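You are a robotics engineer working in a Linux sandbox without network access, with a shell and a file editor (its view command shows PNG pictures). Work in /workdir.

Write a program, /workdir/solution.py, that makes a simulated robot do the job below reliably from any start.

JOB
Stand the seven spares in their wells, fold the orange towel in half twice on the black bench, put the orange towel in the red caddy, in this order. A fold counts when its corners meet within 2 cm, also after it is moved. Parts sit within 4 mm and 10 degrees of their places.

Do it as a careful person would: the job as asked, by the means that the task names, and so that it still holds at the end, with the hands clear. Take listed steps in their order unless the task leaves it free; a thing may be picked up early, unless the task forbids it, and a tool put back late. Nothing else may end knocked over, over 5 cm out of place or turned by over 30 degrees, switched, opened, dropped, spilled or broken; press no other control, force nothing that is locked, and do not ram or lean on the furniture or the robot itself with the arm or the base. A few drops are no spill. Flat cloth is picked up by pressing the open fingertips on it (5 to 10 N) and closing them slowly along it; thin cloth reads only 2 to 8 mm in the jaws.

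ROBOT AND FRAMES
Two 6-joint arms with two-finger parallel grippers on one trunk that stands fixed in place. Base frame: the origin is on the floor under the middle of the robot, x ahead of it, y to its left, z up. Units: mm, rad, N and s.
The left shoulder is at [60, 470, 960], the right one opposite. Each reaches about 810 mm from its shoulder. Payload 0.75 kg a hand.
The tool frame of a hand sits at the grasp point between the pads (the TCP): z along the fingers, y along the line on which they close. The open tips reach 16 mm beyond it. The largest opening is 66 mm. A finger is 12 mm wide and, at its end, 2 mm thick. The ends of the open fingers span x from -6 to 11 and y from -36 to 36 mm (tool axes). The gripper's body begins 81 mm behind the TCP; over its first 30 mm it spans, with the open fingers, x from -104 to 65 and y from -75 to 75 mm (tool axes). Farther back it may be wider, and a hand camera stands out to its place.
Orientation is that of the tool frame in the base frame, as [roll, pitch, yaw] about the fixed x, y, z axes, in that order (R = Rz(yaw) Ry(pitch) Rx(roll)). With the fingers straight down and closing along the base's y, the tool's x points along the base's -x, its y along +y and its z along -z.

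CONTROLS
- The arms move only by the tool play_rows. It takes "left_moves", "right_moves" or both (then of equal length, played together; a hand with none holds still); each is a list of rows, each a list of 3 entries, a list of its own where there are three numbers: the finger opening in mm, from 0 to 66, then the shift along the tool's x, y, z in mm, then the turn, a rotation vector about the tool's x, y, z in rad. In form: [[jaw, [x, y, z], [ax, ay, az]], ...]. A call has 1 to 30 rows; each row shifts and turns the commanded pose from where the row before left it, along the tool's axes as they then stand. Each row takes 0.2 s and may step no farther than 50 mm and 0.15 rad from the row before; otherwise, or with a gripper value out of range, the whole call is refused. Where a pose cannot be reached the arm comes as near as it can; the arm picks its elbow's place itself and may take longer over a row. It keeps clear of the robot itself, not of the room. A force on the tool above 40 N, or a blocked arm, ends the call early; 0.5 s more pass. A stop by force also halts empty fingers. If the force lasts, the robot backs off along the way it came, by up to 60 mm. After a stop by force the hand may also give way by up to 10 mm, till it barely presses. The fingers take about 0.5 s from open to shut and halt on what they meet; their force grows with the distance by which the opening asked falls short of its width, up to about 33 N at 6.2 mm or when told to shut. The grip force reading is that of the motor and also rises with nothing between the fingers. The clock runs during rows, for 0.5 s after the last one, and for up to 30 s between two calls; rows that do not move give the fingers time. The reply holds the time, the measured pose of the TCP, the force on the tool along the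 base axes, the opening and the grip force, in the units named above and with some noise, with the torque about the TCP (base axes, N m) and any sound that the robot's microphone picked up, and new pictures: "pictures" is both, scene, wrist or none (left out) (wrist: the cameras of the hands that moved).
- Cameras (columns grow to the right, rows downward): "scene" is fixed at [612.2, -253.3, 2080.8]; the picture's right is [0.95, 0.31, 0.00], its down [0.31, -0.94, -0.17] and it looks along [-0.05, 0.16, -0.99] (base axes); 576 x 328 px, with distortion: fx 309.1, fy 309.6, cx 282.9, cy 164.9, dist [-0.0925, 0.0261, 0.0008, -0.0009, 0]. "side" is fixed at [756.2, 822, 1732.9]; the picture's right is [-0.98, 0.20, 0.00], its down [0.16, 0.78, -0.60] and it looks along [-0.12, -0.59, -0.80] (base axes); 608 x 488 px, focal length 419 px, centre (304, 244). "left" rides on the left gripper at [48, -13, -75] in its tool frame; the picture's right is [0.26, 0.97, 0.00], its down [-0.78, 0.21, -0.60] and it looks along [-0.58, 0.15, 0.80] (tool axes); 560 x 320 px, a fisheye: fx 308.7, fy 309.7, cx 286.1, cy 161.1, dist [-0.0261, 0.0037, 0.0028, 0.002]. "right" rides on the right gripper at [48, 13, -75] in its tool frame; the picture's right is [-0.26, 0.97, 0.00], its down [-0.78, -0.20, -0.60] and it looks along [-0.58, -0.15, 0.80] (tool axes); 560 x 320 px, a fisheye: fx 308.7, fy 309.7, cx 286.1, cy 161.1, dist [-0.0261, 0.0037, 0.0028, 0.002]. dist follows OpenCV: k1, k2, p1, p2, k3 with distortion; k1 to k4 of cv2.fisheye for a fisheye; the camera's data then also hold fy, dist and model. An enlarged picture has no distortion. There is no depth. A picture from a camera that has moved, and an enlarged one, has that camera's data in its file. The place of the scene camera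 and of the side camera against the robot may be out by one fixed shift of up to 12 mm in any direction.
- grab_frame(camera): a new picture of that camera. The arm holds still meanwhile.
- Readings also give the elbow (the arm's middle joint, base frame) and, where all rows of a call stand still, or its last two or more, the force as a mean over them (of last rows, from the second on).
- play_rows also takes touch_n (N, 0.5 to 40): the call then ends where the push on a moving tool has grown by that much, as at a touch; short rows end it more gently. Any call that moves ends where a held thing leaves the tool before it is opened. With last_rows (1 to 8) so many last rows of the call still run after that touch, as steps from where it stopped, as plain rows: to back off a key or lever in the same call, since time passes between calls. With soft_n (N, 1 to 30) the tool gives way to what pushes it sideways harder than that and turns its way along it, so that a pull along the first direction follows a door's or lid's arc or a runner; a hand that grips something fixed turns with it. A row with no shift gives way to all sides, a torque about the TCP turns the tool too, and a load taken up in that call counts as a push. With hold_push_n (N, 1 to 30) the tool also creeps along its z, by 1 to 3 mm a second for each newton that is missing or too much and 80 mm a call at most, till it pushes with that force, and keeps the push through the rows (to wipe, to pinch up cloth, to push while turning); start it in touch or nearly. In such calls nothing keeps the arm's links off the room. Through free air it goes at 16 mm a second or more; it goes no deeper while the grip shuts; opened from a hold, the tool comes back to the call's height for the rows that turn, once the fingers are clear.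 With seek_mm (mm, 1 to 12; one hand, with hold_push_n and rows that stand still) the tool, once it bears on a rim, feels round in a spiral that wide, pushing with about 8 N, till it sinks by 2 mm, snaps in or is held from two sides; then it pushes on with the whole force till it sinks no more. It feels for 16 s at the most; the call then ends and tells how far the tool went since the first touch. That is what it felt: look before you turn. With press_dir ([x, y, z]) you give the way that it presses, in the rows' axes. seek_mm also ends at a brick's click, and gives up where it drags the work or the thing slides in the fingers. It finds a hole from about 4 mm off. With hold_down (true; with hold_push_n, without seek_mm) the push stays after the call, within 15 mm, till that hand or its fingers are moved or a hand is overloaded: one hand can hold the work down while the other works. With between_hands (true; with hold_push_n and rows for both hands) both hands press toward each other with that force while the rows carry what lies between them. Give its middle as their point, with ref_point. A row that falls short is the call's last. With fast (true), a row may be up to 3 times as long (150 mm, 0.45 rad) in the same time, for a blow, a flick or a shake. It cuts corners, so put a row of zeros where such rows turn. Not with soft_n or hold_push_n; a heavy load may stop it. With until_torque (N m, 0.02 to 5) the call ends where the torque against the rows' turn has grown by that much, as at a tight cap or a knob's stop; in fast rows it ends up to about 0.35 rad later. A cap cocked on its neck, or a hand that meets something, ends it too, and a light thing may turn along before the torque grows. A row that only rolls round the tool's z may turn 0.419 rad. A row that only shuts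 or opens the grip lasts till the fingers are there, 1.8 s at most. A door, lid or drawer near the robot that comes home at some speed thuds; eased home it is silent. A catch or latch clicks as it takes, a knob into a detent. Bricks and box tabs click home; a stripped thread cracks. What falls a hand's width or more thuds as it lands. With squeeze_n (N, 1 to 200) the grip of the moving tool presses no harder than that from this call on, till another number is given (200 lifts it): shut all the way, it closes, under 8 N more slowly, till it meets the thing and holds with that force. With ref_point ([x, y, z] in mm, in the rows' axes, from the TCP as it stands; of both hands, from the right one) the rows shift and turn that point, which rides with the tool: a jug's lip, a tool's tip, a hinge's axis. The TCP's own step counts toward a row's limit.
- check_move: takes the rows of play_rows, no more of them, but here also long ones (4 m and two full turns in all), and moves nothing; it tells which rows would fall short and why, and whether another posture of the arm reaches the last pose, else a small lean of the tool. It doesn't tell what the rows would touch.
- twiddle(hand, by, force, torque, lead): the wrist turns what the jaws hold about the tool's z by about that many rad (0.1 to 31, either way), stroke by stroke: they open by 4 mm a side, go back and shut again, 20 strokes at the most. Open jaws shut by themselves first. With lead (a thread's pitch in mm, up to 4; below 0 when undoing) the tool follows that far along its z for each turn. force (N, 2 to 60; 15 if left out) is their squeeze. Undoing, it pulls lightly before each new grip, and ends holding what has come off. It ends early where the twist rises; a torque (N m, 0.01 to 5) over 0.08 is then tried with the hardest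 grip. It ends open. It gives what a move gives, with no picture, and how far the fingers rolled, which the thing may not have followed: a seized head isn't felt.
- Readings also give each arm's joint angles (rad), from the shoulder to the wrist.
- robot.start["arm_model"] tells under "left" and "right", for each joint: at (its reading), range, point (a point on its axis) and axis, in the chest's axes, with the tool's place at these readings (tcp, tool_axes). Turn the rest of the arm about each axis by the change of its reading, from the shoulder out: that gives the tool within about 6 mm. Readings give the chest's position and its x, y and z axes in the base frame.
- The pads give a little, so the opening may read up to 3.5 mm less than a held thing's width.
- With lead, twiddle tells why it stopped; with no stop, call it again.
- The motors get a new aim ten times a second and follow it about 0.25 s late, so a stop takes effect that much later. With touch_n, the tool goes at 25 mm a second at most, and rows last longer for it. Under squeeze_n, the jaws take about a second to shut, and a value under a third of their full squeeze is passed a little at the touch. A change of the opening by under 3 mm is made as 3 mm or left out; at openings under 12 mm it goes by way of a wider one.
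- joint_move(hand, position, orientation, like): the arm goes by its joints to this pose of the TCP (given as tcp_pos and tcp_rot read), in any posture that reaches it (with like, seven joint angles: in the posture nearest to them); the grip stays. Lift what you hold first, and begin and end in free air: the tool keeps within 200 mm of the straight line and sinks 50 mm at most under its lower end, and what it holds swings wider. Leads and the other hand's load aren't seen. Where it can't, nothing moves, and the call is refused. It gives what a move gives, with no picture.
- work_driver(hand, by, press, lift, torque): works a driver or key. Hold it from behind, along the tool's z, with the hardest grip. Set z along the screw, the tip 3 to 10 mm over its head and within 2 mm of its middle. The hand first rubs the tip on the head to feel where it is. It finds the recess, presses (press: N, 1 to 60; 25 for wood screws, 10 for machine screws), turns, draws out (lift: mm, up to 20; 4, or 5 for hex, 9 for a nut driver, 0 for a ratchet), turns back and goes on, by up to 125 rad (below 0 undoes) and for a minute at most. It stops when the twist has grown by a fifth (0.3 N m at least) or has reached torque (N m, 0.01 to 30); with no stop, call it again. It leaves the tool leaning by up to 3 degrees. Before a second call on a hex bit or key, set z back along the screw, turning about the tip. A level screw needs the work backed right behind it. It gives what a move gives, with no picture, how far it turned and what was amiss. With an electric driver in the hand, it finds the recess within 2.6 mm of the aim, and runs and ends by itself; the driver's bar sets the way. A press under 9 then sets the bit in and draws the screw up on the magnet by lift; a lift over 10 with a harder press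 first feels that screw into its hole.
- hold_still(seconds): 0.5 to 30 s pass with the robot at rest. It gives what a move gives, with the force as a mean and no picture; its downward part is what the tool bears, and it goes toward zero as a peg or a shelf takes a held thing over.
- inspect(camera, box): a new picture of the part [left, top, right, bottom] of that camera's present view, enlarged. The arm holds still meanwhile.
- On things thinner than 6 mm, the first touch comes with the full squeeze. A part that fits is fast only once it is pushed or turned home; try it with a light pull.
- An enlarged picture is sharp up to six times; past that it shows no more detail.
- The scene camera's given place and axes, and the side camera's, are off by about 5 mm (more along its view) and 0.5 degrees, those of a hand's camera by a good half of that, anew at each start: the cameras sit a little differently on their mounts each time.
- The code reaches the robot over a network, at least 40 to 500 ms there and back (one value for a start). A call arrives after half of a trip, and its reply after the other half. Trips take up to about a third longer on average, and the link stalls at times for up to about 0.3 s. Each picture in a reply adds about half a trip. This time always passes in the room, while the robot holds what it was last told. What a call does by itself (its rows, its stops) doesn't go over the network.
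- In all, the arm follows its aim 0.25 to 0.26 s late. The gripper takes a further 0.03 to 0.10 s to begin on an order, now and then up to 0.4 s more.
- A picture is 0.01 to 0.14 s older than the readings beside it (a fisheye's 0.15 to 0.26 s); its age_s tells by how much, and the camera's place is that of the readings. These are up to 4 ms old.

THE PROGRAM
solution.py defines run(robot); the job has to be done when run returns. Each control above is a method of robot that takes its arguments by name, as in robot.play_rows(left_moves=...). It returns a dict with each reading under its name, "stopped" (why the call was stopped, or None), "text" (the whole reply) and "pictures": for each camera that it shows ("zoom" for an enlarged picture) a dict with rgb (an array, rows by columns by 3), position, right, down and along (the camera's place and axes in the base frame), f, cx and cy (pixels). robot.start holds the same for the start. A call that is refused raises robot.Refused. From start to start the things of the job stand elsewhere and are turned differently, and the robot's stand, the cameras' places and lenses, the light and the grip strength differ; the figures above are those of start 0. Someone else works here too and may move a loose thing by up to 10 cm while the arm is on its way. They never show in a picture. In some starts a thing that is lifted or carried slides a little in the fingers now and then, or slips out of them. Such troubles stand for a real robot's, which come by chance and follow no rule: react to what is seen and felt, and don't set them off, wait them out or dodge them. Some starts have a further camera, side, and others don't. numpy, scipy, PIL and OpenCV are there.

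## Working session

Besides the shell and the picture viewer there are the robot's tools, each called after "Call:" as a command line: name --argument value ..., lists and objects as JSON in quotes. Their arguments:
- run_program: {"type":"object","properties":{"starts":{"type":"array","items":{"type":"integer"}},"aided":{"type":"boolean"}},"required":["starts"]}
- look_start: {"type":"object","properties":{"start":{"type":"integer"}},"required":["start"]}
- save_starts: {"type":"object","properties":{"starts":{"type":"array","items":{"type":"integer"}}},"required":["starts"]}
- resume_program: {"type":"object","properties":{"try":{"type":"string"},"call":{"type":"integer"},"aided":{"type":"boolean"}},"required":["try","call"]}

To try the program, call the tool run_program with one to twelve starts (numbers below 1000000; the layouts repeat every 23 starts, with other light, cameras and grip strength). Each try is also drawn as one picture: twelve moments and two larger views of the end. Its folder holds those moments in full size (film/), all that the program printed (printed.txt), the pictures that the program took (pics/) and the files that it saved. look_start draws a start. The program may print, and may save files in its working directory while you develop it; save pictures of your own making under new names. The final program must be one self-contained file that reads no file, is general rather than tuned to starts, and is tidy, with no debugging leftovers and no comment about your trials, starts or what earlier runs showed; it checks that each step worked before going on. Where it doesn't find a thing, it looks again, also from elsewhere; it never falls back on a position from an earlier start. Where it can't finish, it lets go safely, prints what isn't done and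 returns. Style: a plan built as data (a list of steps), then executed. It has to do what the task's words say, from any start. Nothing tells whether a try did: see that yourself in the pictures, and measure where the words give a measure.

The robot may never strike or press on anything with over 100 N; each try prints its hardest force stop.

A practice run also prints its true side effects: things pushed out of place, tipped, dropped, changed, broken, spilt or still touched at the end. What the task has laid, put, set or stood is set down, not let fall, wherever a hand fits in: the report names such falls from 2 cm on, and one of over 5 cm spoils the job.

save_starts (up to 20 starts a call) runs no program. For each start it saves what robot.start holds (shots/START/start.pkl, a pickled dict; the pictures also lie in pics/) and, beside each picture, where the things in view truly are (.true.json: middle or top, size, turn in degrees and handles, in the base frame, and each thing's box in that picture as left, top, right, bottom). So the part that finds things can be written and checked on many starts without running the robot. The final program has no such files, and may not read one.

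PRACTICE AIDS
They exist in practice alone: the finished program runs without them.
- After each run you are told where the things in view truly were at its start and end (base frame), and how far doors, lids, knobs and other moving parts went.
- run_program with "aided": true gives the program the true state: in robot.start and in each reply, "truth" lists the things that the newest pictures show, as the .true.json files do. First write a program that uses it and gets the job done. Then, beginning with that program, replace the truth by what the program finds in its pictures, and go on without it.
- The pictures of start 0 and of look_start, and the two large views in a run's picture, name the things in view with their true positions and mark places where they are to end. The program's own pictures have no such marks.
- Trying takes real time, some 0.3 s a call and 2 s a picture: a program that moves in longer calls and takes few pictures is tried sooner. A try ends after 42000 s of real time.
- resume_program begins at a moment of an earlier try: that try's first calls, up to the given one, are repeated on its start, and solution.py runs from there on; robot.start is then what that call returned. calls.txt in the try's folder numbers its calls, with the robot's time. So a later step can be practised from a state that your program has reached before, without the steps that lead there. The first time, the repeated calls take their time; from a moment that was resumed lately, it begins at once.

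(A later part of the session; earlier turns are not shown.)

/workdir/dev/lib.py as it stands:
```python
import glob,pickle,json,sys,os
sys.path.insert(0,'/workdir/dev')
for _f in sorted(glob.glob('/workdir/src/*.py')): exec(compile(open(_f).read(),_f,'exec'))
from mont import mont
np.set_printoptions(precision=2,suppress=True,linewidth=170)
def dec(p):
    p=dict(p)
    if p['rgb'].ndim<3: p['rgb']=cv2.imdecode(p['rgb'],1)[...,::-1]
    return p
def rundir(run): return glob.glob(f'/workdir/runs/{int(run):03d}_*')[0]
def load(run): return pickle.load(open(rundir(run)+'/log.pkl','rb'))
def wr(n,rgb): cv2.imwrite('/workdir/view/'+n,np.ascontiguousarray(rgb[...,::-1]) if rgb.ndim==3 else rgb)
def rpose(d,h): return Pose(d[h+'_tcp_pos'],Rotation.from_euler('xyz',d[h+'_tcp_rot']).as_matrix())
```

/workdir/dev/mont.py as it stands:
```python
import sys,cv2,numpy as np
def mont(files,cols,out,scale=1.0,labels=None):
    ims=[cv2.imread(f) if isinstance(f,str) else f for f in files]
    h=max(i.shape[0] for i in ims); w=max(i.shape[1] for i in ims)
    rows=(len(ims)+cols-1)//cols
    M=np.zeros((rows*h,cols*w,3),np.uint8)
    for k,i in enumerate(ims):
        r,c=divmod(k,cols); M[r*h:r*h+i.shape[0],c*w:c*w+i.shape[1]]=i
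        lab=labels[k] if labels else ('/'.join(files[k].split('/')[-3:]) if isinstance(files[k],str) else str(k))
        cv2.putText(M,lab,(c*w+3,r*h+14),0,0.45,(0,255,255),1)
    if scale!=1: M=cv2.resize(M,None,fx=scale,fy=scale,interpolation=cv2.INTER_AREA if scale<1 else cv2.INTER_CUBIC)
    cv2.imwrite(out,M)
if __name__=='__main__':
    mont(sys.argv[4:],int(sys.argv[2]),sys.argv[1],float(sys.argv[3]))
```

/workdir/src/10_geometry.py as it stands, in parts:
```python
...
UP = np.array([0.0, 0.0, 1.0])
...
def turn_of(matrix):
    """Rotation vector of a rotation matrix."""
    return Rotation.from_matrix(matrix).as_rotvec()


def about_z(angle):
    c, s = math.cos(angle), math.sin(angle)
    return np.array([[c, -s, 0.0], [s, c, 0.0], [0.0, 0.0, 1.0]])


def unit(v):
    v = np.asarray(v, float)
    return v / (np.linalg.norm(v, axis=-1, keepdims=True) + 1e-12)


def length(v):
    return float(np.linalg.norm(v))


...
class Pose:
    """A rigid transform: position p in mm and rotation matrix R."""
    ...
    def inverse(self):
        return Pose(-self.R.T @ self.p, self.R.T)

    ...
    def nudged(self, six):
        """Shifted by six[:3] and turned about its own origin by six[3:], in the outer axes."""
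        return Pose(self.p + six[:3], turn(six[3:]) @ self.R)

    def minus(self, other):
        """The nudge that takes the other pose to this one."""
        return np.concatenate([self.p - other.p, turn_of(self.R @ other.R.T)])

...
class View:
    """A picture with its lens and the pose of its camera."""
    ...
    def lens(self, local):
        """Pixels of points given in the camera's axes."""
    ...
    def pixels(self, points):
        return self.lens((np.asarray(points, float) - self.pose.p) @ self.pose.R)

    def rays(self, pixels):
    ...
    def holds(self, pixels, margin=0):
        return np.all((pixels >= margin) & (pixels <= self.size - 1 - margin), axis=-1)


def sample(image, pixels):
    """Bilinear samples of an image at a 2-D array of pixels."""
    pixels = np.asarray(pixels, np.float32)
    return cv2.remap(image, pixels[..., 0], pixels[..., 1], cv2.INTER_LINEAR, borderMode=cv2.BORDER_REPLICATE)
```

Call:
run_program --starts '[1,3,4,6,19]' --aided true

```text
start 1: the program ran to its end; ended at 152 s after 59 calls; force stops 0; side effects: none; picture: runs/006_start1/film.png
truly, at the start (base frame, mm): grease pot middle [610.0, 338.0, 768.0], turned 177.0 degrees; small descaler bottle middle [305.0, 315.0, 786.0], turned -118.0 degrees; yellow thermostat carton middle [424.0, 337.0, 779.0], turned -13.0 degrees; drain valve middle [415.0, 518.0, 772.0], turned 112.0 degrees; anode rod middle [431.0, 416.0, 793.0], turned -47.0 degrees; sealant stick middle [583.0, 497.0, 780.0], turned -133.0 degrees; blue lamp carton middle [466.0, 515.0, 772.0], turned 95.0 degrees; orange towel middle [422.0, 80.0, 749.0], its own corners [[326.0, -136.0, 747.0], [576.0, -98.0, 750.0], [514.0, 295.0, 747.0], [272.0, 259.0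, 747.0]], 97% lying open; black bench top [631.0, 43.0, 744.0], turned -85.0 degrees; red caddy top [530.0, -363.0, 748.0], turned -85.0 degrees; red caddy middle [527.0, -327.0, 759.0], turned -85.0 degrees
truly, at the end (base frame, mm): grease pot middle [610.0, 338.0, 768.0], turned 177.0 degrees; small descaler bottle middle [305.0, 315.0, 786.0], turned -118.0 degrees; yellow thermostat carton middle [424.0, 337.0, 779.0], turned -13.0 degrees; drain valve middle [415.0, 518.0, 772.0], turned 112.0 degrees; anode rod middle [431.0, 416.0, 793.0], turned -47.0 degrees; sealant stick middle [583.0, 497.0, 780.0], turned -133.0 degrees; blue lamp carton middle [466.0, 515.0, 772.0], turned 95.0 degrees; orange towel middle [422.0, 80.0, 749.0], its own corners [[326.0, -136.0, 747.0], [576.0, -98.0, 750.0], [514.0, 295.0, 747.0], [272.0, 259.0, 747.0]], 97% lying open; black bench top [631.0, 43.0, 744.0], turned -85.0 degrees; red caddy top [530.0, -363.0, 748.0], turned -85.0 degrees; red caddy middle [527.0, -327.0, 759.0], turned -85.0 degrees

start 3: the program ran to its end; ended at 127 s after 59 calls; force stops 0; side effects: none; picture: runs/006_start3/film.png
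truly, at the start (base frame, mm): grease pot middle [379.0, 482.0, 762.0], turned -90.0 degrees; small descaler bottle middle [553.0, 282.0, 780.0], turned -37.0 degrees; yellow thermostat carton middle [680.0, 249.0, 773.0], turned -58.0 degrees; drain valve middle [676.0, 334.0, 766.0], turned 17.0 degrees; anode rod middle [475.0, 347.0, 787.0], turned -121.0 degrees; sealant stick middle [421.0, 428.0, 774.0], turned -96.0 degrees; blue lamp carton middle [394.0, 297.0, 766.0], turned 23.0 degrees; orange towel middle [459.0, 49.0, 743.0], its own corners [[358.0, -165.0, 741.0], [608.0, -132.0, 743.0], [555.0, 262.0, 741.0], [313.0, 231.0, 741.0]], 97% lying open; black bench top [593.0, -2.0, 738.0], turned -92.0 degrees; red caddy top [445.0, -394.0, 742.0], turned -92.0 degrees; red caddy middle [446.0, -358.0, 753.0], turned -92.0 degrees
truly, at the end (base frame, mm): grease pot middle [379.0, 482.0, 762.0], turned -90.0 degrees; small descaler bottle middle [553.0, 282.0, 780.0], turned -37.0 degrees; yellow thermostat carton middle [680.0, 249.0, 773.0], turned -58.0 degrees; drain valve middle [676.0, 334.0, 766.0], turned 17.0 degrees; anode rod middle [475.0, 347.0, 787.0], turned -121.0 degrees; sealant stick middle [421.0, 428.0, 774.0], turned -96.0 degrees; blue lamp carton middle [394.0, 297.0, 766.0], turned 23.0 degrees; orange towel middle [459.0, 49.0, 743.0], its own corners [[358.0, -165.0, 741.0], [608.0, -132.0, 743.0], [555.0, 262.0, 741.0], [313.0, 231.0, 741.0]], 97% lying open; black bench top [593.0, -2.0, 738.0], turned -92.0 degrees; red caddy top [445.0, -394.0, 742.0], turned -92.0 degrees; red caddy middle [446.0, -358.0, 753.0], turned -92.0 degrees

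start 4: the program ran to its end; ended at 135 s after 59 calls; force stops 0; side effects: none; picture: runs/006_start4/film.png
truly, at the start (base frame, mm): grease pot middle [420.0, 323.0, 761.0], turned 46.0 degrees; small descaler bottle middle [289.0, 490.0, 779.0], turned 40.0 degrees; yellow thermostat carton middle [391.0, 439.0, 772.0], turned 123.0 degrees; drain valve middle [294.0, 571.0, 765.0], turned 87.0 degrees; anode rod middle [275.0, 391.0, 785.0], turned -94.0 degrees; sealant stick middle [702.0, 420.0, 773.0], turned -34.0 degrees; blue lamp carton middle [572.0, 433.0, 764.0], turned 19.0 degrees; orange towel middle [449.0, 48.0, 741.0], its own corners [[339.0, -162.0, 740.0], [591.0, -139.0, 742.0], [554.0, 257.0, 740.0], [311.0, 236.0, 740.0]], 97% lying open; black bench top [588.0, 26.0, 737.0], turned -89.0 degrees; red caddy top [459.0, -372.0, 741.0], turned -89.0 degrees; red caddy middle [459.0, -336.0, 752.0], turned -89.0 degrees
truly, at the end (base frame, mm): grease pot middle [420.0, 323.0, 761.0], turned 46.0 degrees; small descaler bottle middle [289.0, 490.0, 779.0], turned 40.0 degrees; yellow thermostat carton middle [391.0, 439.0, 772.0], turned 123.0 degrees; drain valve middle [294.0, 571.0, 765.0], turned 87.0 degrees; anode rod middle [275.0, 391.0, 785.0], turned -94.0 degrees; sealant stick middle [702.0, 420.0, 773.0], turned -34.0 degrees; blue lamp carton middle [572.0, 433.0, 764.0], turned 19.0 degrees; orange towel middle [449.0, 48.0, 741.0], its own corners [[339.0, -162.0, 740.0], [591.0, -139.0, 742.0], [554.0, 257.0, 740.0], [311.0, 236.0, 740.0]], 97% lying open; black bench top [588.0, 26.0, 737.0], turned -89.0 degrees; red caddy top [459.0, -372.0, 741.0], turned -89.0 degrees; red caddy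 middle [459.0, -336.0, 752.0], turned -89.0 degrees

start 6: the program ran to its end; ended at 131 s after 59 calls; force stops 0; side effects: none; picture: runs/006_start6/film.png
truly, at the start (base frame, mm): grease pot middle [499.0, 285.0, 768.0], turned 77.0 degrees; small descaler bottle middle [423.0, 320.0, 786.0], turned -180.0 degrees; yellow thermostat carton middle [712.0, 207.0, 779.0], turned -84.0 degrees; drain valve middle [442.0, 455.0, 773.0], turned -147.0 degrees; anode rod middle [312.0, 341.0, 793.0], turned -107.0 degrees; sealant stick middle [575.0, 544.0, 780.0], turned 19.0 degrees; blue lamp carton middle [388.0, 443.0, 772.0], turned 57.0 degrees; orange towel middle [418.0, 7.0, 749.0], its own corners [[288.0, -191.0, 747.0], [541.0, -193.0, 750.0], [543.0, 205.0, 747.0], [299.0, 208.0, 747.0]], 97% lying open; black bench top [586.0, -19.0, 744.0], turned -94.0 degrees; red caddy top [425.0, -405.0, 748.0], turned -94.0 degrees; red caddy middle [428.0, -369.0, 759.0], turned -94.0 degrees
truly, at the end (base frame, mm): grease pot middle [499.0, 285.0, 768.0], turned 77.0 degrees; small descaler bottle middle [423.0, 320.0, 786.0], turned -180.0 degrees; yellow thermostat carton middle [712.0, 207.0, 779.0], turned -84.0 degrees; drain valve middle [442.0, 455.0, 773.0], turned -147.0 degrees; anode rod middle [312.0, 341.0, 793.0], turned -107.0 degrees; sealant stick middle [575.0, 544.0, 780.0], turned 19.0 degrees; blue lamp carton middle [388.0, 443.0, 772.0], turned 57.0 degrees; orange towel middle [418.0, 7.0, 749.0], its own corners [[288.0, -191.0, 747.0], [541.0, -193.0, 750.0], [543.0, 205.0, 747.0], [299.0, 208.0, 747.0]], 97% lying open; black bench top [586.0, -19.0, 744.0], turned -94.0 degrees; red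 caddy top [425.0, -405.0, 748.0], turned -94.0 degrees; red caddy middle [428.0, -369.0, 759.0], turned -94.0 degrees

start 19: the program ran to its end; ended at 123 s after 59 calls; force stops 0; side effects: none; picture: runs/006_start19/film.png
truly, at the start (base frame, mm): grease pot middle [622.0, 350.0, 771.0], turned 98.0 degrees; small descaler bottle middle [346.0, 362.0, 789.0], turned 58.0 degrees; yellow thermostat carton middle [491.0, 305.0, 782.0], turned -144.0 degrees; drain valve middle [408.0, 294.0, 775.0], turned -60.0 degrees; anode rod middle [404.0, 416.0, 795.0], turned -100.0 degrees; sealant stick middle [730.0, 275.0, 783.0], turned 158.0 degrees; blue lamp carton middle [509.0, 367.0, 774.0], turned -144.0 degrees; orange towel middle [453.0, 7.0, 751.0], its own corners [[295.0, -169.0, 750.0], [544.0, -209.0, 752.0], [607.0, 184.0, 750.0], [366.0, 223.0, 750.0]], 97% lying open; black bench top [608.0, -71.0, 747.0], turned -95.0 degrees; red caddy top [441.0, -454.0, 751.0], turned -95.0 degrees; red caddy middle [444.0, -418.0, 762.0], turned -95.0 degrees
truly, at the end (base frame, mm): grease pot middle [622.0, 350.0, 771.0], turned 98.0 degrees; small descaler bottle middle [346.0, 362.0, 789.0], turned 58.0 degrees; yellow thermostat carton middle [491.0, 305.0, 782.0], turned -144.0 degrees; drain valve middle [408.0, 294.0, 775.0], turned -60.0 degrees; anode rod middle [404.0, 416.0, 795.0], turned -100.0 degrees; sealant stick middle [730.0, 275.0, 783.0], turned 158.0 degrees; blue lamp carton middle [509.0, 367.0, 774.0], turned -144.0 degrees; orange towel middle [453.0, 7.0, 751.0], its own corners [[295.0, -169.0, 750.0], [544.0, -209.0, 752.0], [607.0, 184.0, 750.0], [366.0, 223.0, 750.0]], 97% lying open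; black bench top [608.0, -71.0, 747.0], turned -95.0 degrees; red caddy top [441.0, -454.0, 751.0], turned -95.0 degrees; red caddy middle [444.0, -418.0, 762.0], turned -95.0 degrees
```

```bash
cd /workdir/dev; sed -i "s#^def rundir.*#def rundir(run,s=None): return glob.glob(f'/workdir/runs/{int(run):03d}_'+('*' if s is None else f'start{s}'))[0]#; s#^def load.*#def load(run,s=None): return pickle.load(open(rundir(run,s)+'/log.pkl','rb'))#" lib.py
cat >> lib.py <<'E'
def truths(L):
    T={}
    for n,k,o in L[:6]:
        for t in o.get('truth',[]): T.setdefault(t['name']+('T' if 'top' in t else ''),t)
    return T
def tcaddy(T):
    c=T['red caddyT']; return Pose(c['top'],about_z(np.radians(c['yaw']+90)))*Pose([0,36,-4])
E
cat > t2.py <<'E'
from lib import *
ims=[]
for s,cams in ((1,(0,1)),(3,(0,1)),(6,(1,)),(19,(0,1))):
    L=load(6,s); T=truths(L)
    Z=[(k['camera'],o) for n,k,o in L if n=='inspect' and o['what'] in T]
    for c in cams:
      for cam,o in Z:
        if cam!=('scene','side')[c]: continue
        v=View(dec(o['pictures']['zoom'])); P=np.array(T[o['what']]['centre']); px=v.pixels(P); sc=v.focal[0]/length(P-v.pose.p)
        g=np.stack(np.meshgrid(np.linspace(-70,70,240),np.linspace(-60,60,206)),-1)*sc+px
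        ims.append(sample(v.rgb,g)[...,::-1])
mont(ims,7,'/workdir/view/a.png',labels=['']*len(ims))
E
python3 t2.py
```

```text
(no output)
```

View /workdir/view/a.png

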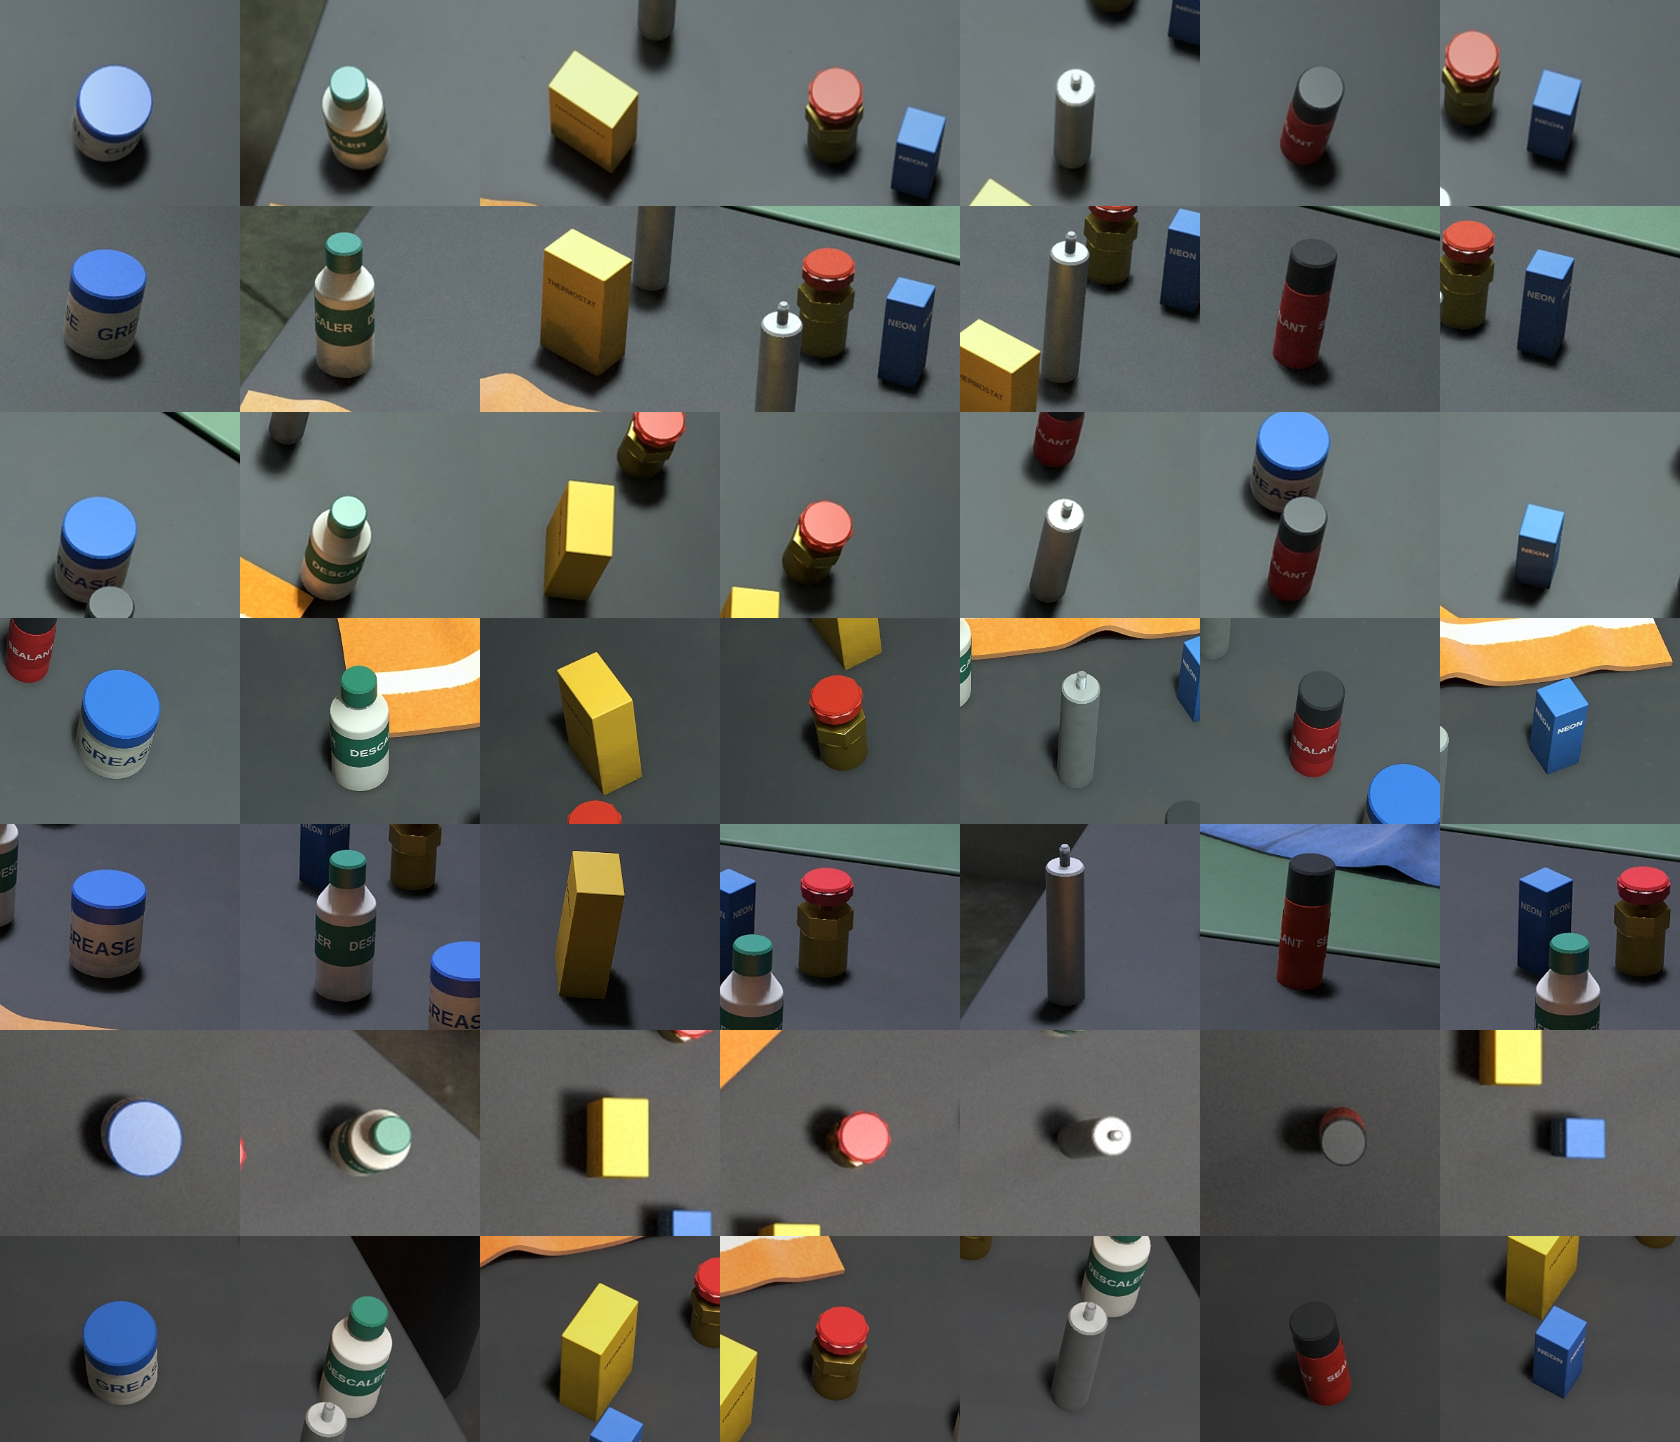

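```bash
cd /workdir; cat > src/20_edges.py <<'E'
# ---------------------------------------------------------------- fitting outlines to pictures

def tones(view):
    """The picture as lightness and two colour contrasts, with the dark range stretched."""
    if not hasattr(view, "tones"):
        r, g, b = np.moveaxis(np.log(view.rgb.astype(np.float32) + 40) * 100, -1, 0)
        view.tones = cv2.GaussianBlur(np.dstack([(r + g + b) / 3, 0.9 * (r - g), 0.45 * (r + g) - 0.9 * b]), (0, 0), 0.7)
    return view.tones


def redness(rgb):
    """How much of each pixel is the caddy's red, from 0 to 1."""
    r, g, b = np.moveaxis(cv2.GaussianBlur(rgb, (0, 0), 0.8).astype(np.float32), -1, 0)
    return np.clip(((r - np.maximum(g, b) - 0.8 * np.maximum(g - b, 0)) / (r + 25) - 0.08) / 0.15, 0, 1)


def in_sight(view, pixels, margin=3):
    """Which pixels lie in the picture and aren't hidden by the fingers."""
    ok = view.holds(pixels, margin)
    hidden = getattr(view, "hidden", None)
    if hidden is not None:
        at = np.clip(np.round(pixels), 0, view.size - 1).astype(int)
        ok &= hidden[at[..., 1], at[..., 0]] == 0
    return ok


def line_edge(a, b, step):
    a, b = np.asarray(a, float), np.asarray(b, float)
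    n = max(1, int(round(length(b - a) / step)))
    return a + np.outer((np.arange(n) + 0.5) / n, b - a), np.tile(unit(b - a), (n, 1))


def ring_edge(centre, radius, step):
    a = np.linspace(0, 2 * math.pi, max(8, int(2 * math.pi * radius / step)), endpoint=False)
    return (centre + radius * np.column_stack([np.cos(a), np.sin(a), 0 * a]),
            np.column_stack([-np.sin(a), np.cos(a), 0 * a]))


def joined(edges):
    return tuple(np.concatenate(column) for column in zip(*edges))


class EdgeProbe:
    """The steps in a picture found across a model's projected edges."""

    CHOICES = 4

    def __init__(self, view, points, tangents, reach):
        pixels = view.pixels(points)
        along = unit(view.pixels(points + 0.2 * tangents) - pixels)
        self.seen = in_sight(view, pixels)
        self.origin, self.normal = pixels, np.column_stack([-along[:, 1], along[:, 0]])
        offsets = np.arange(-reach - 1.5, reach + 1.6, 0.5)
        grid = pixels[:, None] + self.normal[:, None] * offsets[:, None]
        strips = [sample(tones(view), grid + along[:, None] * s) for s in (-1.5, 0.0, 1.5)]
        profile = sum(strips) / 3
        across = np.linalg.norm(profile[:, 2:] - profile[:, :-2], axis=-1)
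        aslant = np.linalg.norm(strips[2] - strips[0], axis=-1)[:, 1:-1] / 3
        before, here, after = across[:, :-2], across[:, 1:-1], across[:, 2:]
        peak = (here >= before) & (here > after) & in_sight(view, grid[:, 2:-2])
        power = np.where(peak, np.maximum(here - 1.2 * aslant[:, 1:-1] - 0.8, 0), 0)
        best = np.argsort(-power, axis=1)[:, :self.CHOICES]
        fine = offsets[2:-2] + 0.25 * (after - before) / np.maximum(2 * here - before - after, 1e-6)
        self.offset = np.clip(np.take_along_axis(fine, best, 1), -reach - 1, reach + 1)
        power = np.take_along_axis(power, best, 1)
        self.power = power / (power + 4.0) * self.seen[:, None]

    def gaps(self, pixels):
        return np.sum((pixels - self.origin) * self.normal, axis=1)

    def pull(self, pixels, blur):
        """For each point, the offset that the steps near it ask for, and how firmly."""
        weight = self.power * np.exp(-0.5 * ((self.offset - self.gaps(pixels)[:, None]) / blur) ** 2)
        best = np.argmax(weight, axis=1)[:, None]
        return np.take_along_axis(self.offset, best, 1)[:, 0], np.take_along_axis(weight, best, 1)[:, 0]


class Fit:
    """The pose that lays a model's edges on the steps in one or more pictures.

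    edges(eye) gives the model's points and tangents as seen from a place in the model's axes.
    freedom holds, column by column, one standard deviation of each nudge that the pose may take.
    """

    def __init__(self, views, edges, guess, freedom, reaches=(10, 5, 2.5), anchor=None):
        anchor = anchor or guess
        count = freedom.shape[1]
        x = np.linalg.lstsq(freedom, guess.minus(anchor), rcond=None)[0]
        self.pose, self.score, self.share, self.spread = guess, 0.0, 0.0, freedom @ freedom.T
        for reach in reaches:
            pose = anchor.nudged(freedom @ x)
            models = [edges(pose.inverse()(view.pose.p)) for view in views]
            probes = [EdgeProbe(v, pose(p), t @ pose.R.T, reach) for v, (p, t) in zip(views, models)]
            for blur in (reach * 0.6, reach * 0.4, reach * 0.25):
                normal, push, firmness = np.eye(count), -x, 0.0
                poses = [anchor.nudged(freedom @ (x + step)) for step in np.vstack([np.zeros(count), 0.01 * np.eye(count)])]
                for view, (points, _), probe in zip(views, models, probes):
                    pixels = [view.pixels(p(points)) for p in poses]
                    goal, weight = probe.pull(pixels[0], blur)
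                    gap = probe.gaps(pixels[0])
                    slope = np.column_stack([probe.gaps(p) - gap for p in pixels[1:]]) / 0.01
                    firmness += weight.sum()
                    weight = weight / (2 * blur) ** 2
                    normal += slope.T @ (slope * weight[:, None])
                    push = push + slope.T @ (weight * (goal - gap))
                x = x + np.linalg.solve(normal, push)
        seen = sum(int(p.seen.sum()) for p in probes)
        self.pose = anchor.nudged(freedom @ x)
        self.share = seen / sum(len(p.seen) for p in probes)
        self.score = firmness / max(seen, 20)
        self.spread = freedom @ np.linalg.inv(normal) @ freedom.T
        self.strain = length(x)


def loose(x=0.0, y=0.0, z=0.0, tilt=0.0, spin=0.0):
    """Freedom for a Fit: standard deviations in mm and rad along the base axes."""
    sigma = np.array([x, y, z, tilt, tilt, spin])
    return np.diag(sigma)[:, sigma > 0]


E
cat > src/30_caddy.py <<'E'
# ---------------------------------------------------------------- the caddy
# Its axes: origin on the bench under its middle, x along the row of wells toward the widest, y toward that row.

CADDY_HALF = np.array([170.0, 150.0])
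CADDY_FLOOR, RACK_TOP, CADDY_RIM, RIM_RADIUS = 4.0, 28.0, 30.0, 1.7
RACK_EDGE, WELL_ROW = 75.0, 110.5
WELLS = {  # place along the row, then the half width or the half sides
    "lamp carton": (-141.0, (12.0, 12.0)),
    "sealant stick": (-97.0, (14.0,)),
    "anode rod": (-54.0, (12.0,)),
    "drain valve": (-9.0, (15.0,)),
    "thermostat carton": (38.0, (14.0, 23.0)),
    "descaler bottle": (85.0, (18.0,)),
    "grease pot": (138.0, (22.0,)),
}
CORNER_SIGNS = np.array([[1, 1], [-1, 1], [-1, -1], [1, -1]], float)


def well_mouth(name):
    return np.array([WELLS[name][0], WELL_ROW, RACK_TOP])


def well_edges(name, step=3.5):
    mouth, half = well_mouth(name), WELLS[name][1]
    if len(half) == 1:
        return ring_edge(mouth, half[0], step)
    corners = mouth + np.column_stack([CORNER_SIGNS * half, np.zeros(4)])
    return joined([line_edge(corners[i - 1], corners[i], step) for i in range(4)])


def caddy_edges(eye):
    """The wells' mouths, the rack's edge and the outline of the rim."""
    edges = [well_edges(name) for name in WELLS]
    edges.append(line_edge([-158, RACK_EDGE, RACK_TOP], [158, RACK_EDGE, RACK_TOP], 8))
    corners = np.column_stack([CORNER_SIGNS * (CADDY_HALF - RIM_RADIUS), np.full(4, CADDY_RIM - RIM_RADIUS)])
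    for i in range(4):
        a, b = corners[i - 1], corners[i]
        points, tangents = line_edge(a + 14 * unit(b - a), b - 14 * unit(b - a), 8)
        outward = np.cross(tangents[0], UP)
        aside = unit(np.cross(tangents, eye - points)) * RIM_RADIUS
        if (eye - a) @ outward < 0:
            edges.append((points + aside, tangents))
        by_rack = points[:, 1] > RACK_EDGE + 6
        edges.append(((points - aside)[by_rack], tangents[by_rack]))
    return joined(edges)


def caddy_plan(scale):
    """The caddy from above: +1 where it is red, -1 on the rack and round about."""
    x, y = np.meshgrid(np.arange(-200, 200.1, scale), np.arange(-180, 180.1, scale))
    red = (abs(x) < CADDY_HALF[0]) & (abs(y) < CADDY_HALF[1])
    red &= ~((abs(x) < CADDY_HALF[0] - 4) & (y > RACK_EDGE) & (y < CADDY_HALF[1] - 4))
    plan = np.where(red, 1.0, -1.0)
    for place, half in WELLS.values():
        plan[np.hypot((x - place) / half[0], (y - WELL_ROW) / half[-1]) < 1] = 1.0
    return plan.astype(np.float32)


def match_caddy(view, guess, reach, angles, scale=4.0):
    """The level pose near the guess at which the caddy's plan best covers the red in the picture."""
    plan, red = caddy_plan(scale), redness(view.rgb) * 2 - 1
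    steps = int(reach / scale)
    x, y = np.meshgrid(np.arange(plan.shape[1] + 2 * steps) * scale - 200 - steps * scale,
                       np.arange(plan.shape[0] + 2 * steps) * scale - 180 - steps * scale)
    grid = np.dstack([x, y, np.full_like(x, RACK_TOP)])
    best = (-np.inf, guess)
    for angle in angles:
        pose = guess * Pose(R=about_z(angle))
        pixels = view.pixels(pose(grid))
        flat = sample(red, pixels)
        flat = (np.where(flat > 0, flat, 0.5 * flat) * in_sight(view, pixels)).astype(np.float32)
        _, score, _, at = cv2.minMaxLoc(cv2.matchTemplate(flat, plan, cv2.TM_CCORR))
        if score > best[0]:
            best = (score, pose * Pose([(at[0] - steps) * scale, (at[1] - steps) * scale, 0]))
    return best[1]


E
cd dev; cat >> lib.py <<'E'
def draw(v,P,col=(0,255,0),im=None,sc=1):
    if im is None: im=cv2.resize(v.rgb[...,::-1],None,fx=sc,fy=sc,interpolation=cv2.INTER_CUBIC)
    for p in v.pixels(P):
        q=np.round((p+.5)*sc-.5).astype(int)
        if 0<=q[0]<im.shape[1] and 0<=q[1]<im.shape[0]: im[q[1]:q[1]+1+(sc<2),q[0]:q[0]+1+(sc<2)]=col
    return im
E
cat > t3.py <<'E'
from lib import *
L=load(6,3)
ims=[dec(o['pictures']['right'])['rgb'][...,::-1] for n,k,o in L if o.get('what')=='fingers']
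ims=[cv2.resize((255*(i/255.)**.6).astype(np.uint8),None,fx=1.5,fy=1.5,interpolation=cv2.INTER_CUBIC) for i in ims[:4]]
mont(ims,2,'/workdir/view/a.png')
print([o['right_width'] for n,k,o in L if o.get('what')=='fingers'])
E
python3 t3.py
```

```text
[65.9, 44.0, 21.9, 0.0, 30.0]
```

View /workdir/view/a.png

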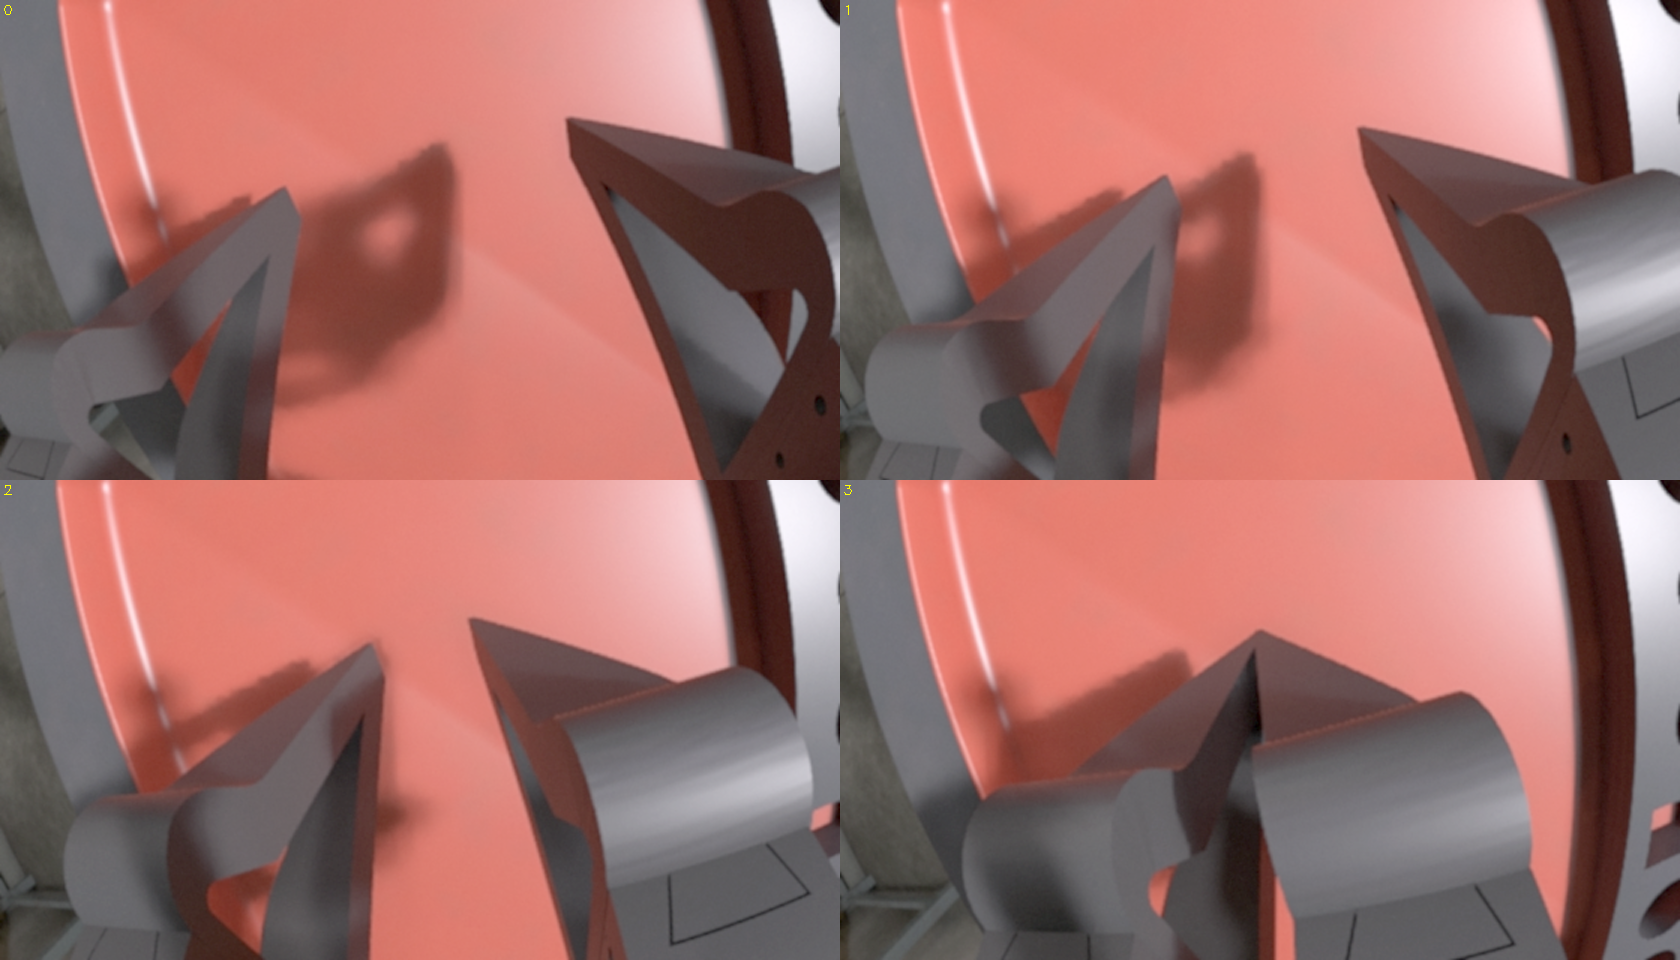

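```bash
cd /workdir/dev; cat > t4.py <<'E'
from lib import *
L=load(6,3)
O=[o for n,k,o in L if o.get('what')=='fingers']
v=View(dec(O[0]['pictures']['right'])); v.pose=rpose(O[0],'right').inverse()*v.pose
D={'tip1':[(-33,286,187),(33,567,119),(-22,1167,176),(22,1358,128),(-11,372,643),(11,471,619),(0,1259,630)],
'tip2':[(-33,301,218),(33,571,157),(-22,1182,210),(22,1365,168),(-11,385,678),(11,480,660)],
'low':[(-33,267,478),(33,704,478),(-22,1155,478),(22,1490,478),(-11,369,958),(11,580,958)],
'junc':[(-33,145,326),(33,722,207),(-22,1030,320),(22,1478,226),(-11,258,784),(11,528,723),(0,1185,770)],
'knu':[(33,770,192),(33,810,215),(33,832,280),(22,1510,214),(22,1560,270),(22,1575,360),(-11,190,795),(-11,168,840),(-11,190,925),(11,555,718),(11,605,885)],
'ojunc':[(-22,972,318),(-11,168,790),(0,1070,775),(0,1420,702),(11,680,683),(22,1600,185)],
'oknu':[(22,1655,170),(11,740,667),(0,1465,692)],
'oknu2':[(11,808,825),(0,1528,868)],
}
for n,pts in D.items():
    A=[];B=[];out=[]
    for y,a,b in pts:
        r=v.rays(np.array([(a%840+.5)/1.5-.5,(b%480+.5)/1.5-.5])); o=v.pose.p-[0,y,0]
        out.append((o+r*(-o[1]/r[1]))[[0,2]]); M=np.eye(3)-np.outer(r,r)
        S=np.diag([1,-1,1]) if (n[0]=='o' and a%840<420) else np.eye(3)
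        A.append(M@S);B.append(M@o)
    print(n,np.linalg.lstsq(np.vstack(A),np.hstack(B),rcond=None)[0],np.round(out,1).tolist())
for s in (1,3,4,6,19):
    L=load(6,s)
    C=[rpose(o,'right').inverse()*View(dec(o['pictures']['right'])).pose for n,k,o in L if 'right' in o['pictures']]
    print(np.mean([c.p for c in C],0),np.mean([turn_of(c.R) for c in C],0).round(4).tolist(),np.std([c.p for c in C],0),np.std([turn_of(c.R) for c in C],0)*1000)
for h in ('left','right'):
    C=[]
    for s in range(40):
        o=pickle.load(open(f'../shots/{s}/start.pkl','rb')); C.append(rpose(o,h).inverse()*View(o['pictures'][h]).pose)
    print(np.mean([c.p for c in C],0),np.mean([turn_of(c.R) for c in C],0).round(4).tolist(),np.std([c.p for c in C],0),np.std([turn_of(c.R) for c in C],0)*1000)
E
python3 t4.py
```

```text
tip1 [ 6.14  0.02 18.31] [[5.8, 18.6], [6.1, 18.4], [6.0, 17.9], [5.9, 19.3], [6.3, 18.0], [-4.8, 42.3], [6.9, 17.3]]
tip2 [-3.72 -0.03 18.52] [[-3.4, 18.7], [-3.8, 19.1], [-3.7, 18.3], [-4.6, 19.9], [-3.3, 18.2], [-11.5, 30.9]]
low [ -8.29   3.87 -49.99] [[-16.4, -42.5], [-8.4, -55.6], [-13.8, -43.7], [9.6, -59.7], [-9.7, -46.1], [72.7, -83.2]]
junc [ 22.89   1.98 -42.89] [[19.2, -38.7], [24.0, -44.2], [21.0, -41.2], [29.4, -50.7], [22.7, -42.6], [70.2, -101.3], [25.3, -46.1]]
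knu [ 30.24   1.99 -57.12] [[29.5, -50.6], [30.8, -55.2], [28.4, -58.9], [33.5, -55.4], [34.4, -60.9], [31.7, -63.7], [29.7, -51.0], [29.8, -55.7], [24.9, -59.8], [58.7, -86.9], [59.2, -79.9]]
ojunc [ 15.91  23.37 -31.8 ] [[27.9, -47.7], [31.8, -52.5], [36.4, -58.2], [92.3, -131.6], [50.8, -77.1], [39.5, -62.5]]
oknu [ 24.83  24.04 -43.06] [[41.5, -65.0], [50.0, -76.0], [75.7, -109.8]]
oknu2 [ 20.05  24.03 -57.75] [[50.4, -74.8], [80.8, -91.7]]
[ 47.97  12.89 -73.55] [-0.4463, -0.5827, 1.759] [0.15 0.14 0.17] [0.75 1.74 0.8 ]
[ 47.95  12.94 -73.58] [-0.4479, -0.5822, 1.7598] [0.15 0.16 0.16] [0.93 0.75 0.54]
[ 47.97  12.88 -73.64] [-0.4481, -0.5842, 1.76] [0.15 0.17 0.14] [1.65 0.86 0.92]
[ 47.9   12.92 -73.58] [-0.4488, -0.5813, 1.7585] [0.16 0.17 0.14] [0.79 0.64 0.68]
[ 47.97  12.92 -73.57] [-0.4484, -0.5827, 1.759] [0.17 0.13 0.12] [0.62 0.75 0.55]
[ 48.12 -12.97 -74.36] [-0.5439, -0.4189, 1.2645] [0.46 0.19 0.57] [1.1  1.13 1.15]
[ 47.97  12.91 -73.58] [-0.4483, -0.5827, 1.7594] [0.17 0.13 0.15] [1.26 1.07 1.08]
```

```bash
cd /workdir; cat > src/40_fingers.py <<'E'
# ---------------------------------------------------------------- the gripper's shape

FINGER_SECTIONS = np.array([  # z, least x, greatest x, thickness; tool axes
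    [16.5, -5, 5, 2], [2, -6, 10, 6], [-13, -8, 14.5, 11], [-28, -10, 18.5, 17],
    [-43, -12, 23, 23], [-49, -13, 29, 24], [-57, -14, 31, 24], [-66, -15, 28, 24], [-81, -17, 28, 24]])


def finger_shade(view, camera, width, margin):
    """Mask of the pixels that the fingers hide; camera is the camera's pose in the tool's axes."""
    mask, to_camera = np.zeros(view.rgb.shape[:2], np.uint8), camera.inverse()
    for side in (-1, 1):
        rings = [[(x, side * (width / 2 + y), z) for x in (low, high) for y in (0, thick)]
                 for z, low, high, thick in FINGER_SECTIONS]
        for near, far in zip(rings, rings[1:]):
            pixels = np.clip(view.lens(to_camera(near + far)), -8000, 8000)
            cv2.fillConvexPoly(mask, cv2.convexHull(np.round(pixels).astype(np.int32)), 1)
    size = 2 * int(round(margin * view.focal[0] / 100)) + 1
    return cv2.dilate(mask, cv2.getStructuringElement(cv2.MORPH_ELLIPSE, (size, size)))


E
cd dev; cat > t5.py <<'E'
from lib import *
import time
out={}
ims=[]
for s in (1,3,4,6,19):
    L=load(6,s); C=tcaddy(truths(L)); out[s]=[]
    for n,k,o in L:
        if o.get('what')!='cal': continue
        v=View(dec(o['pictures']['right'])); tcp=rpose(o,'right'); v.hidden=finger_shade(v,tcp.inverse()*v.pose,o['right_width'],3)
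        t=time.time()
        g=match_caddy(v,C,60,np.radians(np.arange(-8,9,2)),3.0)
        # about the camera
        A=Pose(v.pose.p).inverse()*g
        def ed(eye):
            p,t=caddy_edges(A.inverse()(eye)); return A(p),t@A.R.T
        f=Fit([v],ed,Pose(v.pose.p),loose(15,15,15,.06,.03),(16,10,6,3,2,1.5))
        P=f.pose*A
        true=C*P.inverse()*tcp
        e=true.minus(tcp)
        if s in(1,): print(s,'%.2f %.2f'%(f.score,f.share),np.array(o['right_joint angles'])[[0,1,3,4,5,6]],e[:3].round(1),np.degrees(e[3:]).round(1),np.degrees(tcp.R.T@e[3:]).round(1),'%.2f'%(time.time()-t))
        out[s].append(dict(q=np.array(o['right_joint angles']),tcp=(tcp.p,tcp.R),true=(true.p,true.R),P=(P.p,P.R),score=f.score,share=f.share,cmd=o['cmd']))
        if len(out[s]) in(2,9) :
            im=draw(v,P(caddy_edges(P.inverse()(v.pose.p))[0])); im[cv2.morphologyEx(v.hidden,cv2.MORPH_GRADIENT,np.ones((2,2)))>0]=(255,255,0); ims.append(im)
    print(s,np.round([d['score'] for d in out[s]],2))
pickle.dump(out,open('cal.pkl','wb'))
mont(ims[:9],3,'/workdir/view/a.png')
E
python3 t5.py
```

```text
1 0.49 0.52 [ 0.4   0.79  1.12  0.01  1.29 -0.63] [ 1.2 -1.9  1.4] [-1.1 -0.3  0.8] [ 0.8  0.8 -0.8] 0.07
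1 0.21 0.91 [ 1.14  0.28  1.83 -0.35  1.16  1.58] [ 51.3 -21.7 -28.1] [-4.  -2.4  1.3] [ 2.7 -3.7 -1.7] 0.06
1 0.50 0.72 [0.54 0.58 1.39 0.23 1.13 1.08] [-2.4 -0.8  0.8] [-2.8 -0.2  1.1] [ 2.3 -1.7 -0.9] 0.06
1 0.38 0.38 [ 0.27  0.17  2.08  0.31  0.87 -1.33] [-4.1  0.8 -1.7] [-1.  -0.4  0.3] [ 0.5  0.9 -0.4] 0.06
1 0.48 0.73 [0.49 0.77 0.84 0.15 1.82 0.3 ] [ 1.  -4.   3.1] [-1.6 -0.2  0.4] [1.6 0.2 0.1] 0.06
1 0.41 0.65 [ 0.61  1.    0.71 -0.07  1.5   1.71] [-0.8 -2.9  3. ] [-1.5 -0.1  0.2] [ 0.5 -1.4 -0.1] 0.06
1 0.40 0.66 [ 0.41  0.56  1.35  0.2   1.44 -0.05] [ 0.1 -3.7  0.9] [-1.7 -0.3  1. ] [ 1.8  0.6 -0.6] 0.06
1 0.21 0.82 [ 1.22  0.55  1.23 -0.35  1.44  2.08] [36.6 -9.4 -8.7] [-2.  -0.8 -1.7] [ 1.3 -2.2  1.1] 0.06
1 0.47 0.79 [0.35 0.82 0.72 0.39 1.61 1.03] [-1.1 -5.5  0.9] [-0.8  0.5  0.4] [ 1.  -0.  -0.1] 0.06
1 0.30 0.87 [ 1.1   0.12  1.78 -0.22  1.12  1.81] [18.7 -5.8 -4.5] [-1.9 -0.6 -0.1] [ 1.1 -1.6 -0.4] 0.06
1 0.50 0.46 [ 0.43  0.77  1.16  0.02  1.29 -0.79] [ 2.  -2.   1.5] [-0.8  0.1  1.1] [ 0.2  0.8 -1. ] 0.06
1 0.36 0.71 [ 0.06  0.38  1.83  0.5   0.88 -1.26] [-2.7  2.2 -0.2] [-1.4  0.4  1.4] [-0.1  1.6 -1.3] 0.06
1 0.43 0.44 [ 0.45  0.79  1.1  -0.04  1.66 -0.63] [ 2.2 -2.6  3.3] [-1.5 -0.4  0.8] [ 1.2  1.2 -0.2] 0.06
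1 0.48 0.42 [ 0.56  0.63  1.48 -0.09  1.3  -0.07] [ 2.1 -3.3  3.4] [-1.4 -0.5  1.2] [ 1.7  0.4 -0.8] 0.06
1 0.39 0.66 [ 0.16  0.46  1.62  0.26  1.18 -1.07] [-2.5 -0.2  3. ] [-2.4 -0.   0.9] [ 1.   2.3 -0.5] 0.07
1 0.43 0.33 [ 0.62  0.43  1.74 -0.27  0.99 -0.71] [ 3.2 -2.2  3.3] [-0.4 -0.4  1.2] [ 0.6  0.2 -1.2] 0.06
1 0.53 0.65 [ 0.53  0.81  0.93 -0.12  1.69 -0.16] [ 1.8 -2.6  3.7] [-1.6 -0.7  0.5] [ 1.8  0.5 -0. ] 0.06
1 0.39 0.89 [ 0.5  -0.05  2.34  0.18  0.52 -0.  ] [-1.5 -3.9  0.9] [-0.7  0.2  1.7] [-0.   0.7 -1.7] 0.06
1 0.44 0.43 [0.55 0.72 1.13 0.2  1.47 1.41] [-2.2 -3.2  3.5] [-1.4 -0.5  0.9] [ 0.6 -1.5 -0.5] 0.06
1 0.41 0.69 [-0.03  0.41  1.47  0.31  1.43 -1.5 ] [-9.3  3.6  0. ] [-2.  -0.3 -0.3] [0.8 1.8 0.5] 0.06
1 0.41 0.87 [ 0.76  0.01  2.14 -0.3   0.99  0.26] [ 3.3 -4.2  4.2] [-1.  -0.8  1.2] [ 1.2 -0.3 -1.2] 0.05
1 0.34 0.94 [ 1.   -0.09  2.15 -0.35  1.02  0.99] [ 5.3 -6.3  4.3] [-0.8 -1.   1.1] [ 0.7 -1.  -1.2] 0.05
1 0.47 0.58 [ 0.47 -0.11  2.09 -0.11  1.11 -0.89] [ 1.9 -3.2  2.5] [-1.3 -0.2  0.8] [ 0.5  1.2 -0.9] 0.06
1 0.39 0.89 [ 0.62  0.13  2.09 -0.03  0.72  0.15] [ 0.5 -3.3  1.1] [-1.1 -0.5  1.4] [ 0.9  0.1 -1.6] 0.06
1 0.07 0.86 [ 1.04  0.56  1.47 -0.56  1.12  1.99] [ 17.2 -47.2  -0.9] [-1.   0.6  6. ] [-1.8  0.7 -5.8] 0.06
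1 0.44 0.92 [ 0.82 -0.3   2.24 -0.18  1.21  0.06] [ 3.  -6.7  3.8] [-0.9 -1.   0.9] [ 1.3 -0.2 -0.9] 0.06
1 0.24 0.95 [ 1.06  0.47  1.54 -0.36  1.35  1.35] [17.3 -5.  -0.6] [-1.8 -1.1 -0.1] [ 1.6 -1.3  0.1] 0.06
1 0.30 0.66 [ 0.15  0.46  1.61  0.29  1.02 -1.11] [-2.6 -0.4 -0.8] [-1.1  0.1  0.7] [ 0.2  1.  -0.7] 0.06
1 0.04 0.60 [0.62 0.39 1.61 0.24 1.06 1.6 ] [ 76.8 -48.5   0. ] [-0.2 -0.1 -7.6] [-1.7 -0.8  7.4] 0.06
1 0.46 0.60 [ 0.81  0.75  0.88 -0.05  1.75  1.58] [ 1.2 -4.8  5.9] [-1.2 -0.6 -0.1] [ 0.4 -1.2  0.3] 0.06
1 [0.49 0.21 0.5  0.38 0.48 0.41 0.4  0.21 0.47 0.3  0.5  0.36 0.43 0.48 0.39 0.43 0.53 0.39 0.44 0.41 0.41 0.34 0.47 0.39 0.07 0.44 0.24 0.3  0.04 0.46]
3 [0.44 0.12 0.41 0.34 0.45 0.34 0.39 0.23 0.41 0.48 0.23 0.47 0.26 0.37 0.37 0.37 0.32 0.38 0.44 0.51 0.41 0.39 0.21 0.25 0.22 0.35 0.12 0.41 0.41 0.36]
4 [0.42 0.14 0.46 0.14 0.48 0.09 0.39 0.09 0.45 0.49 0.21 0.45 0.27 0.44 0.42 0.13 0.35 0.41 0.47 0.28 0.39 0.32 0.31 0.2  0.4  0.22 0.23 0.1  0.28 0.45]
6 [0.47 0.21 0.49 0.42 0.54 0.41 0.49 0.24 0.5  0.54 0.23 0.55 0.37 0.46 0.55 0.43 0.36 0.16 0.58 0.47 0.44 0.49 0.42 0.4  0.23 0.47 0.37 0.49 0.51 0.14]
19 [0.43 0.36 0.42 0.07 0.45 0.3  0.39 0.28 0.43 0.41 0.31 0.44 0.23 0.42 0.39 0.33 0.35 0.36 0.43 0.48 0.39 0.37 0.45 0.36 0.34 0.29 0.43 0.37 0.34 0.45]
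```

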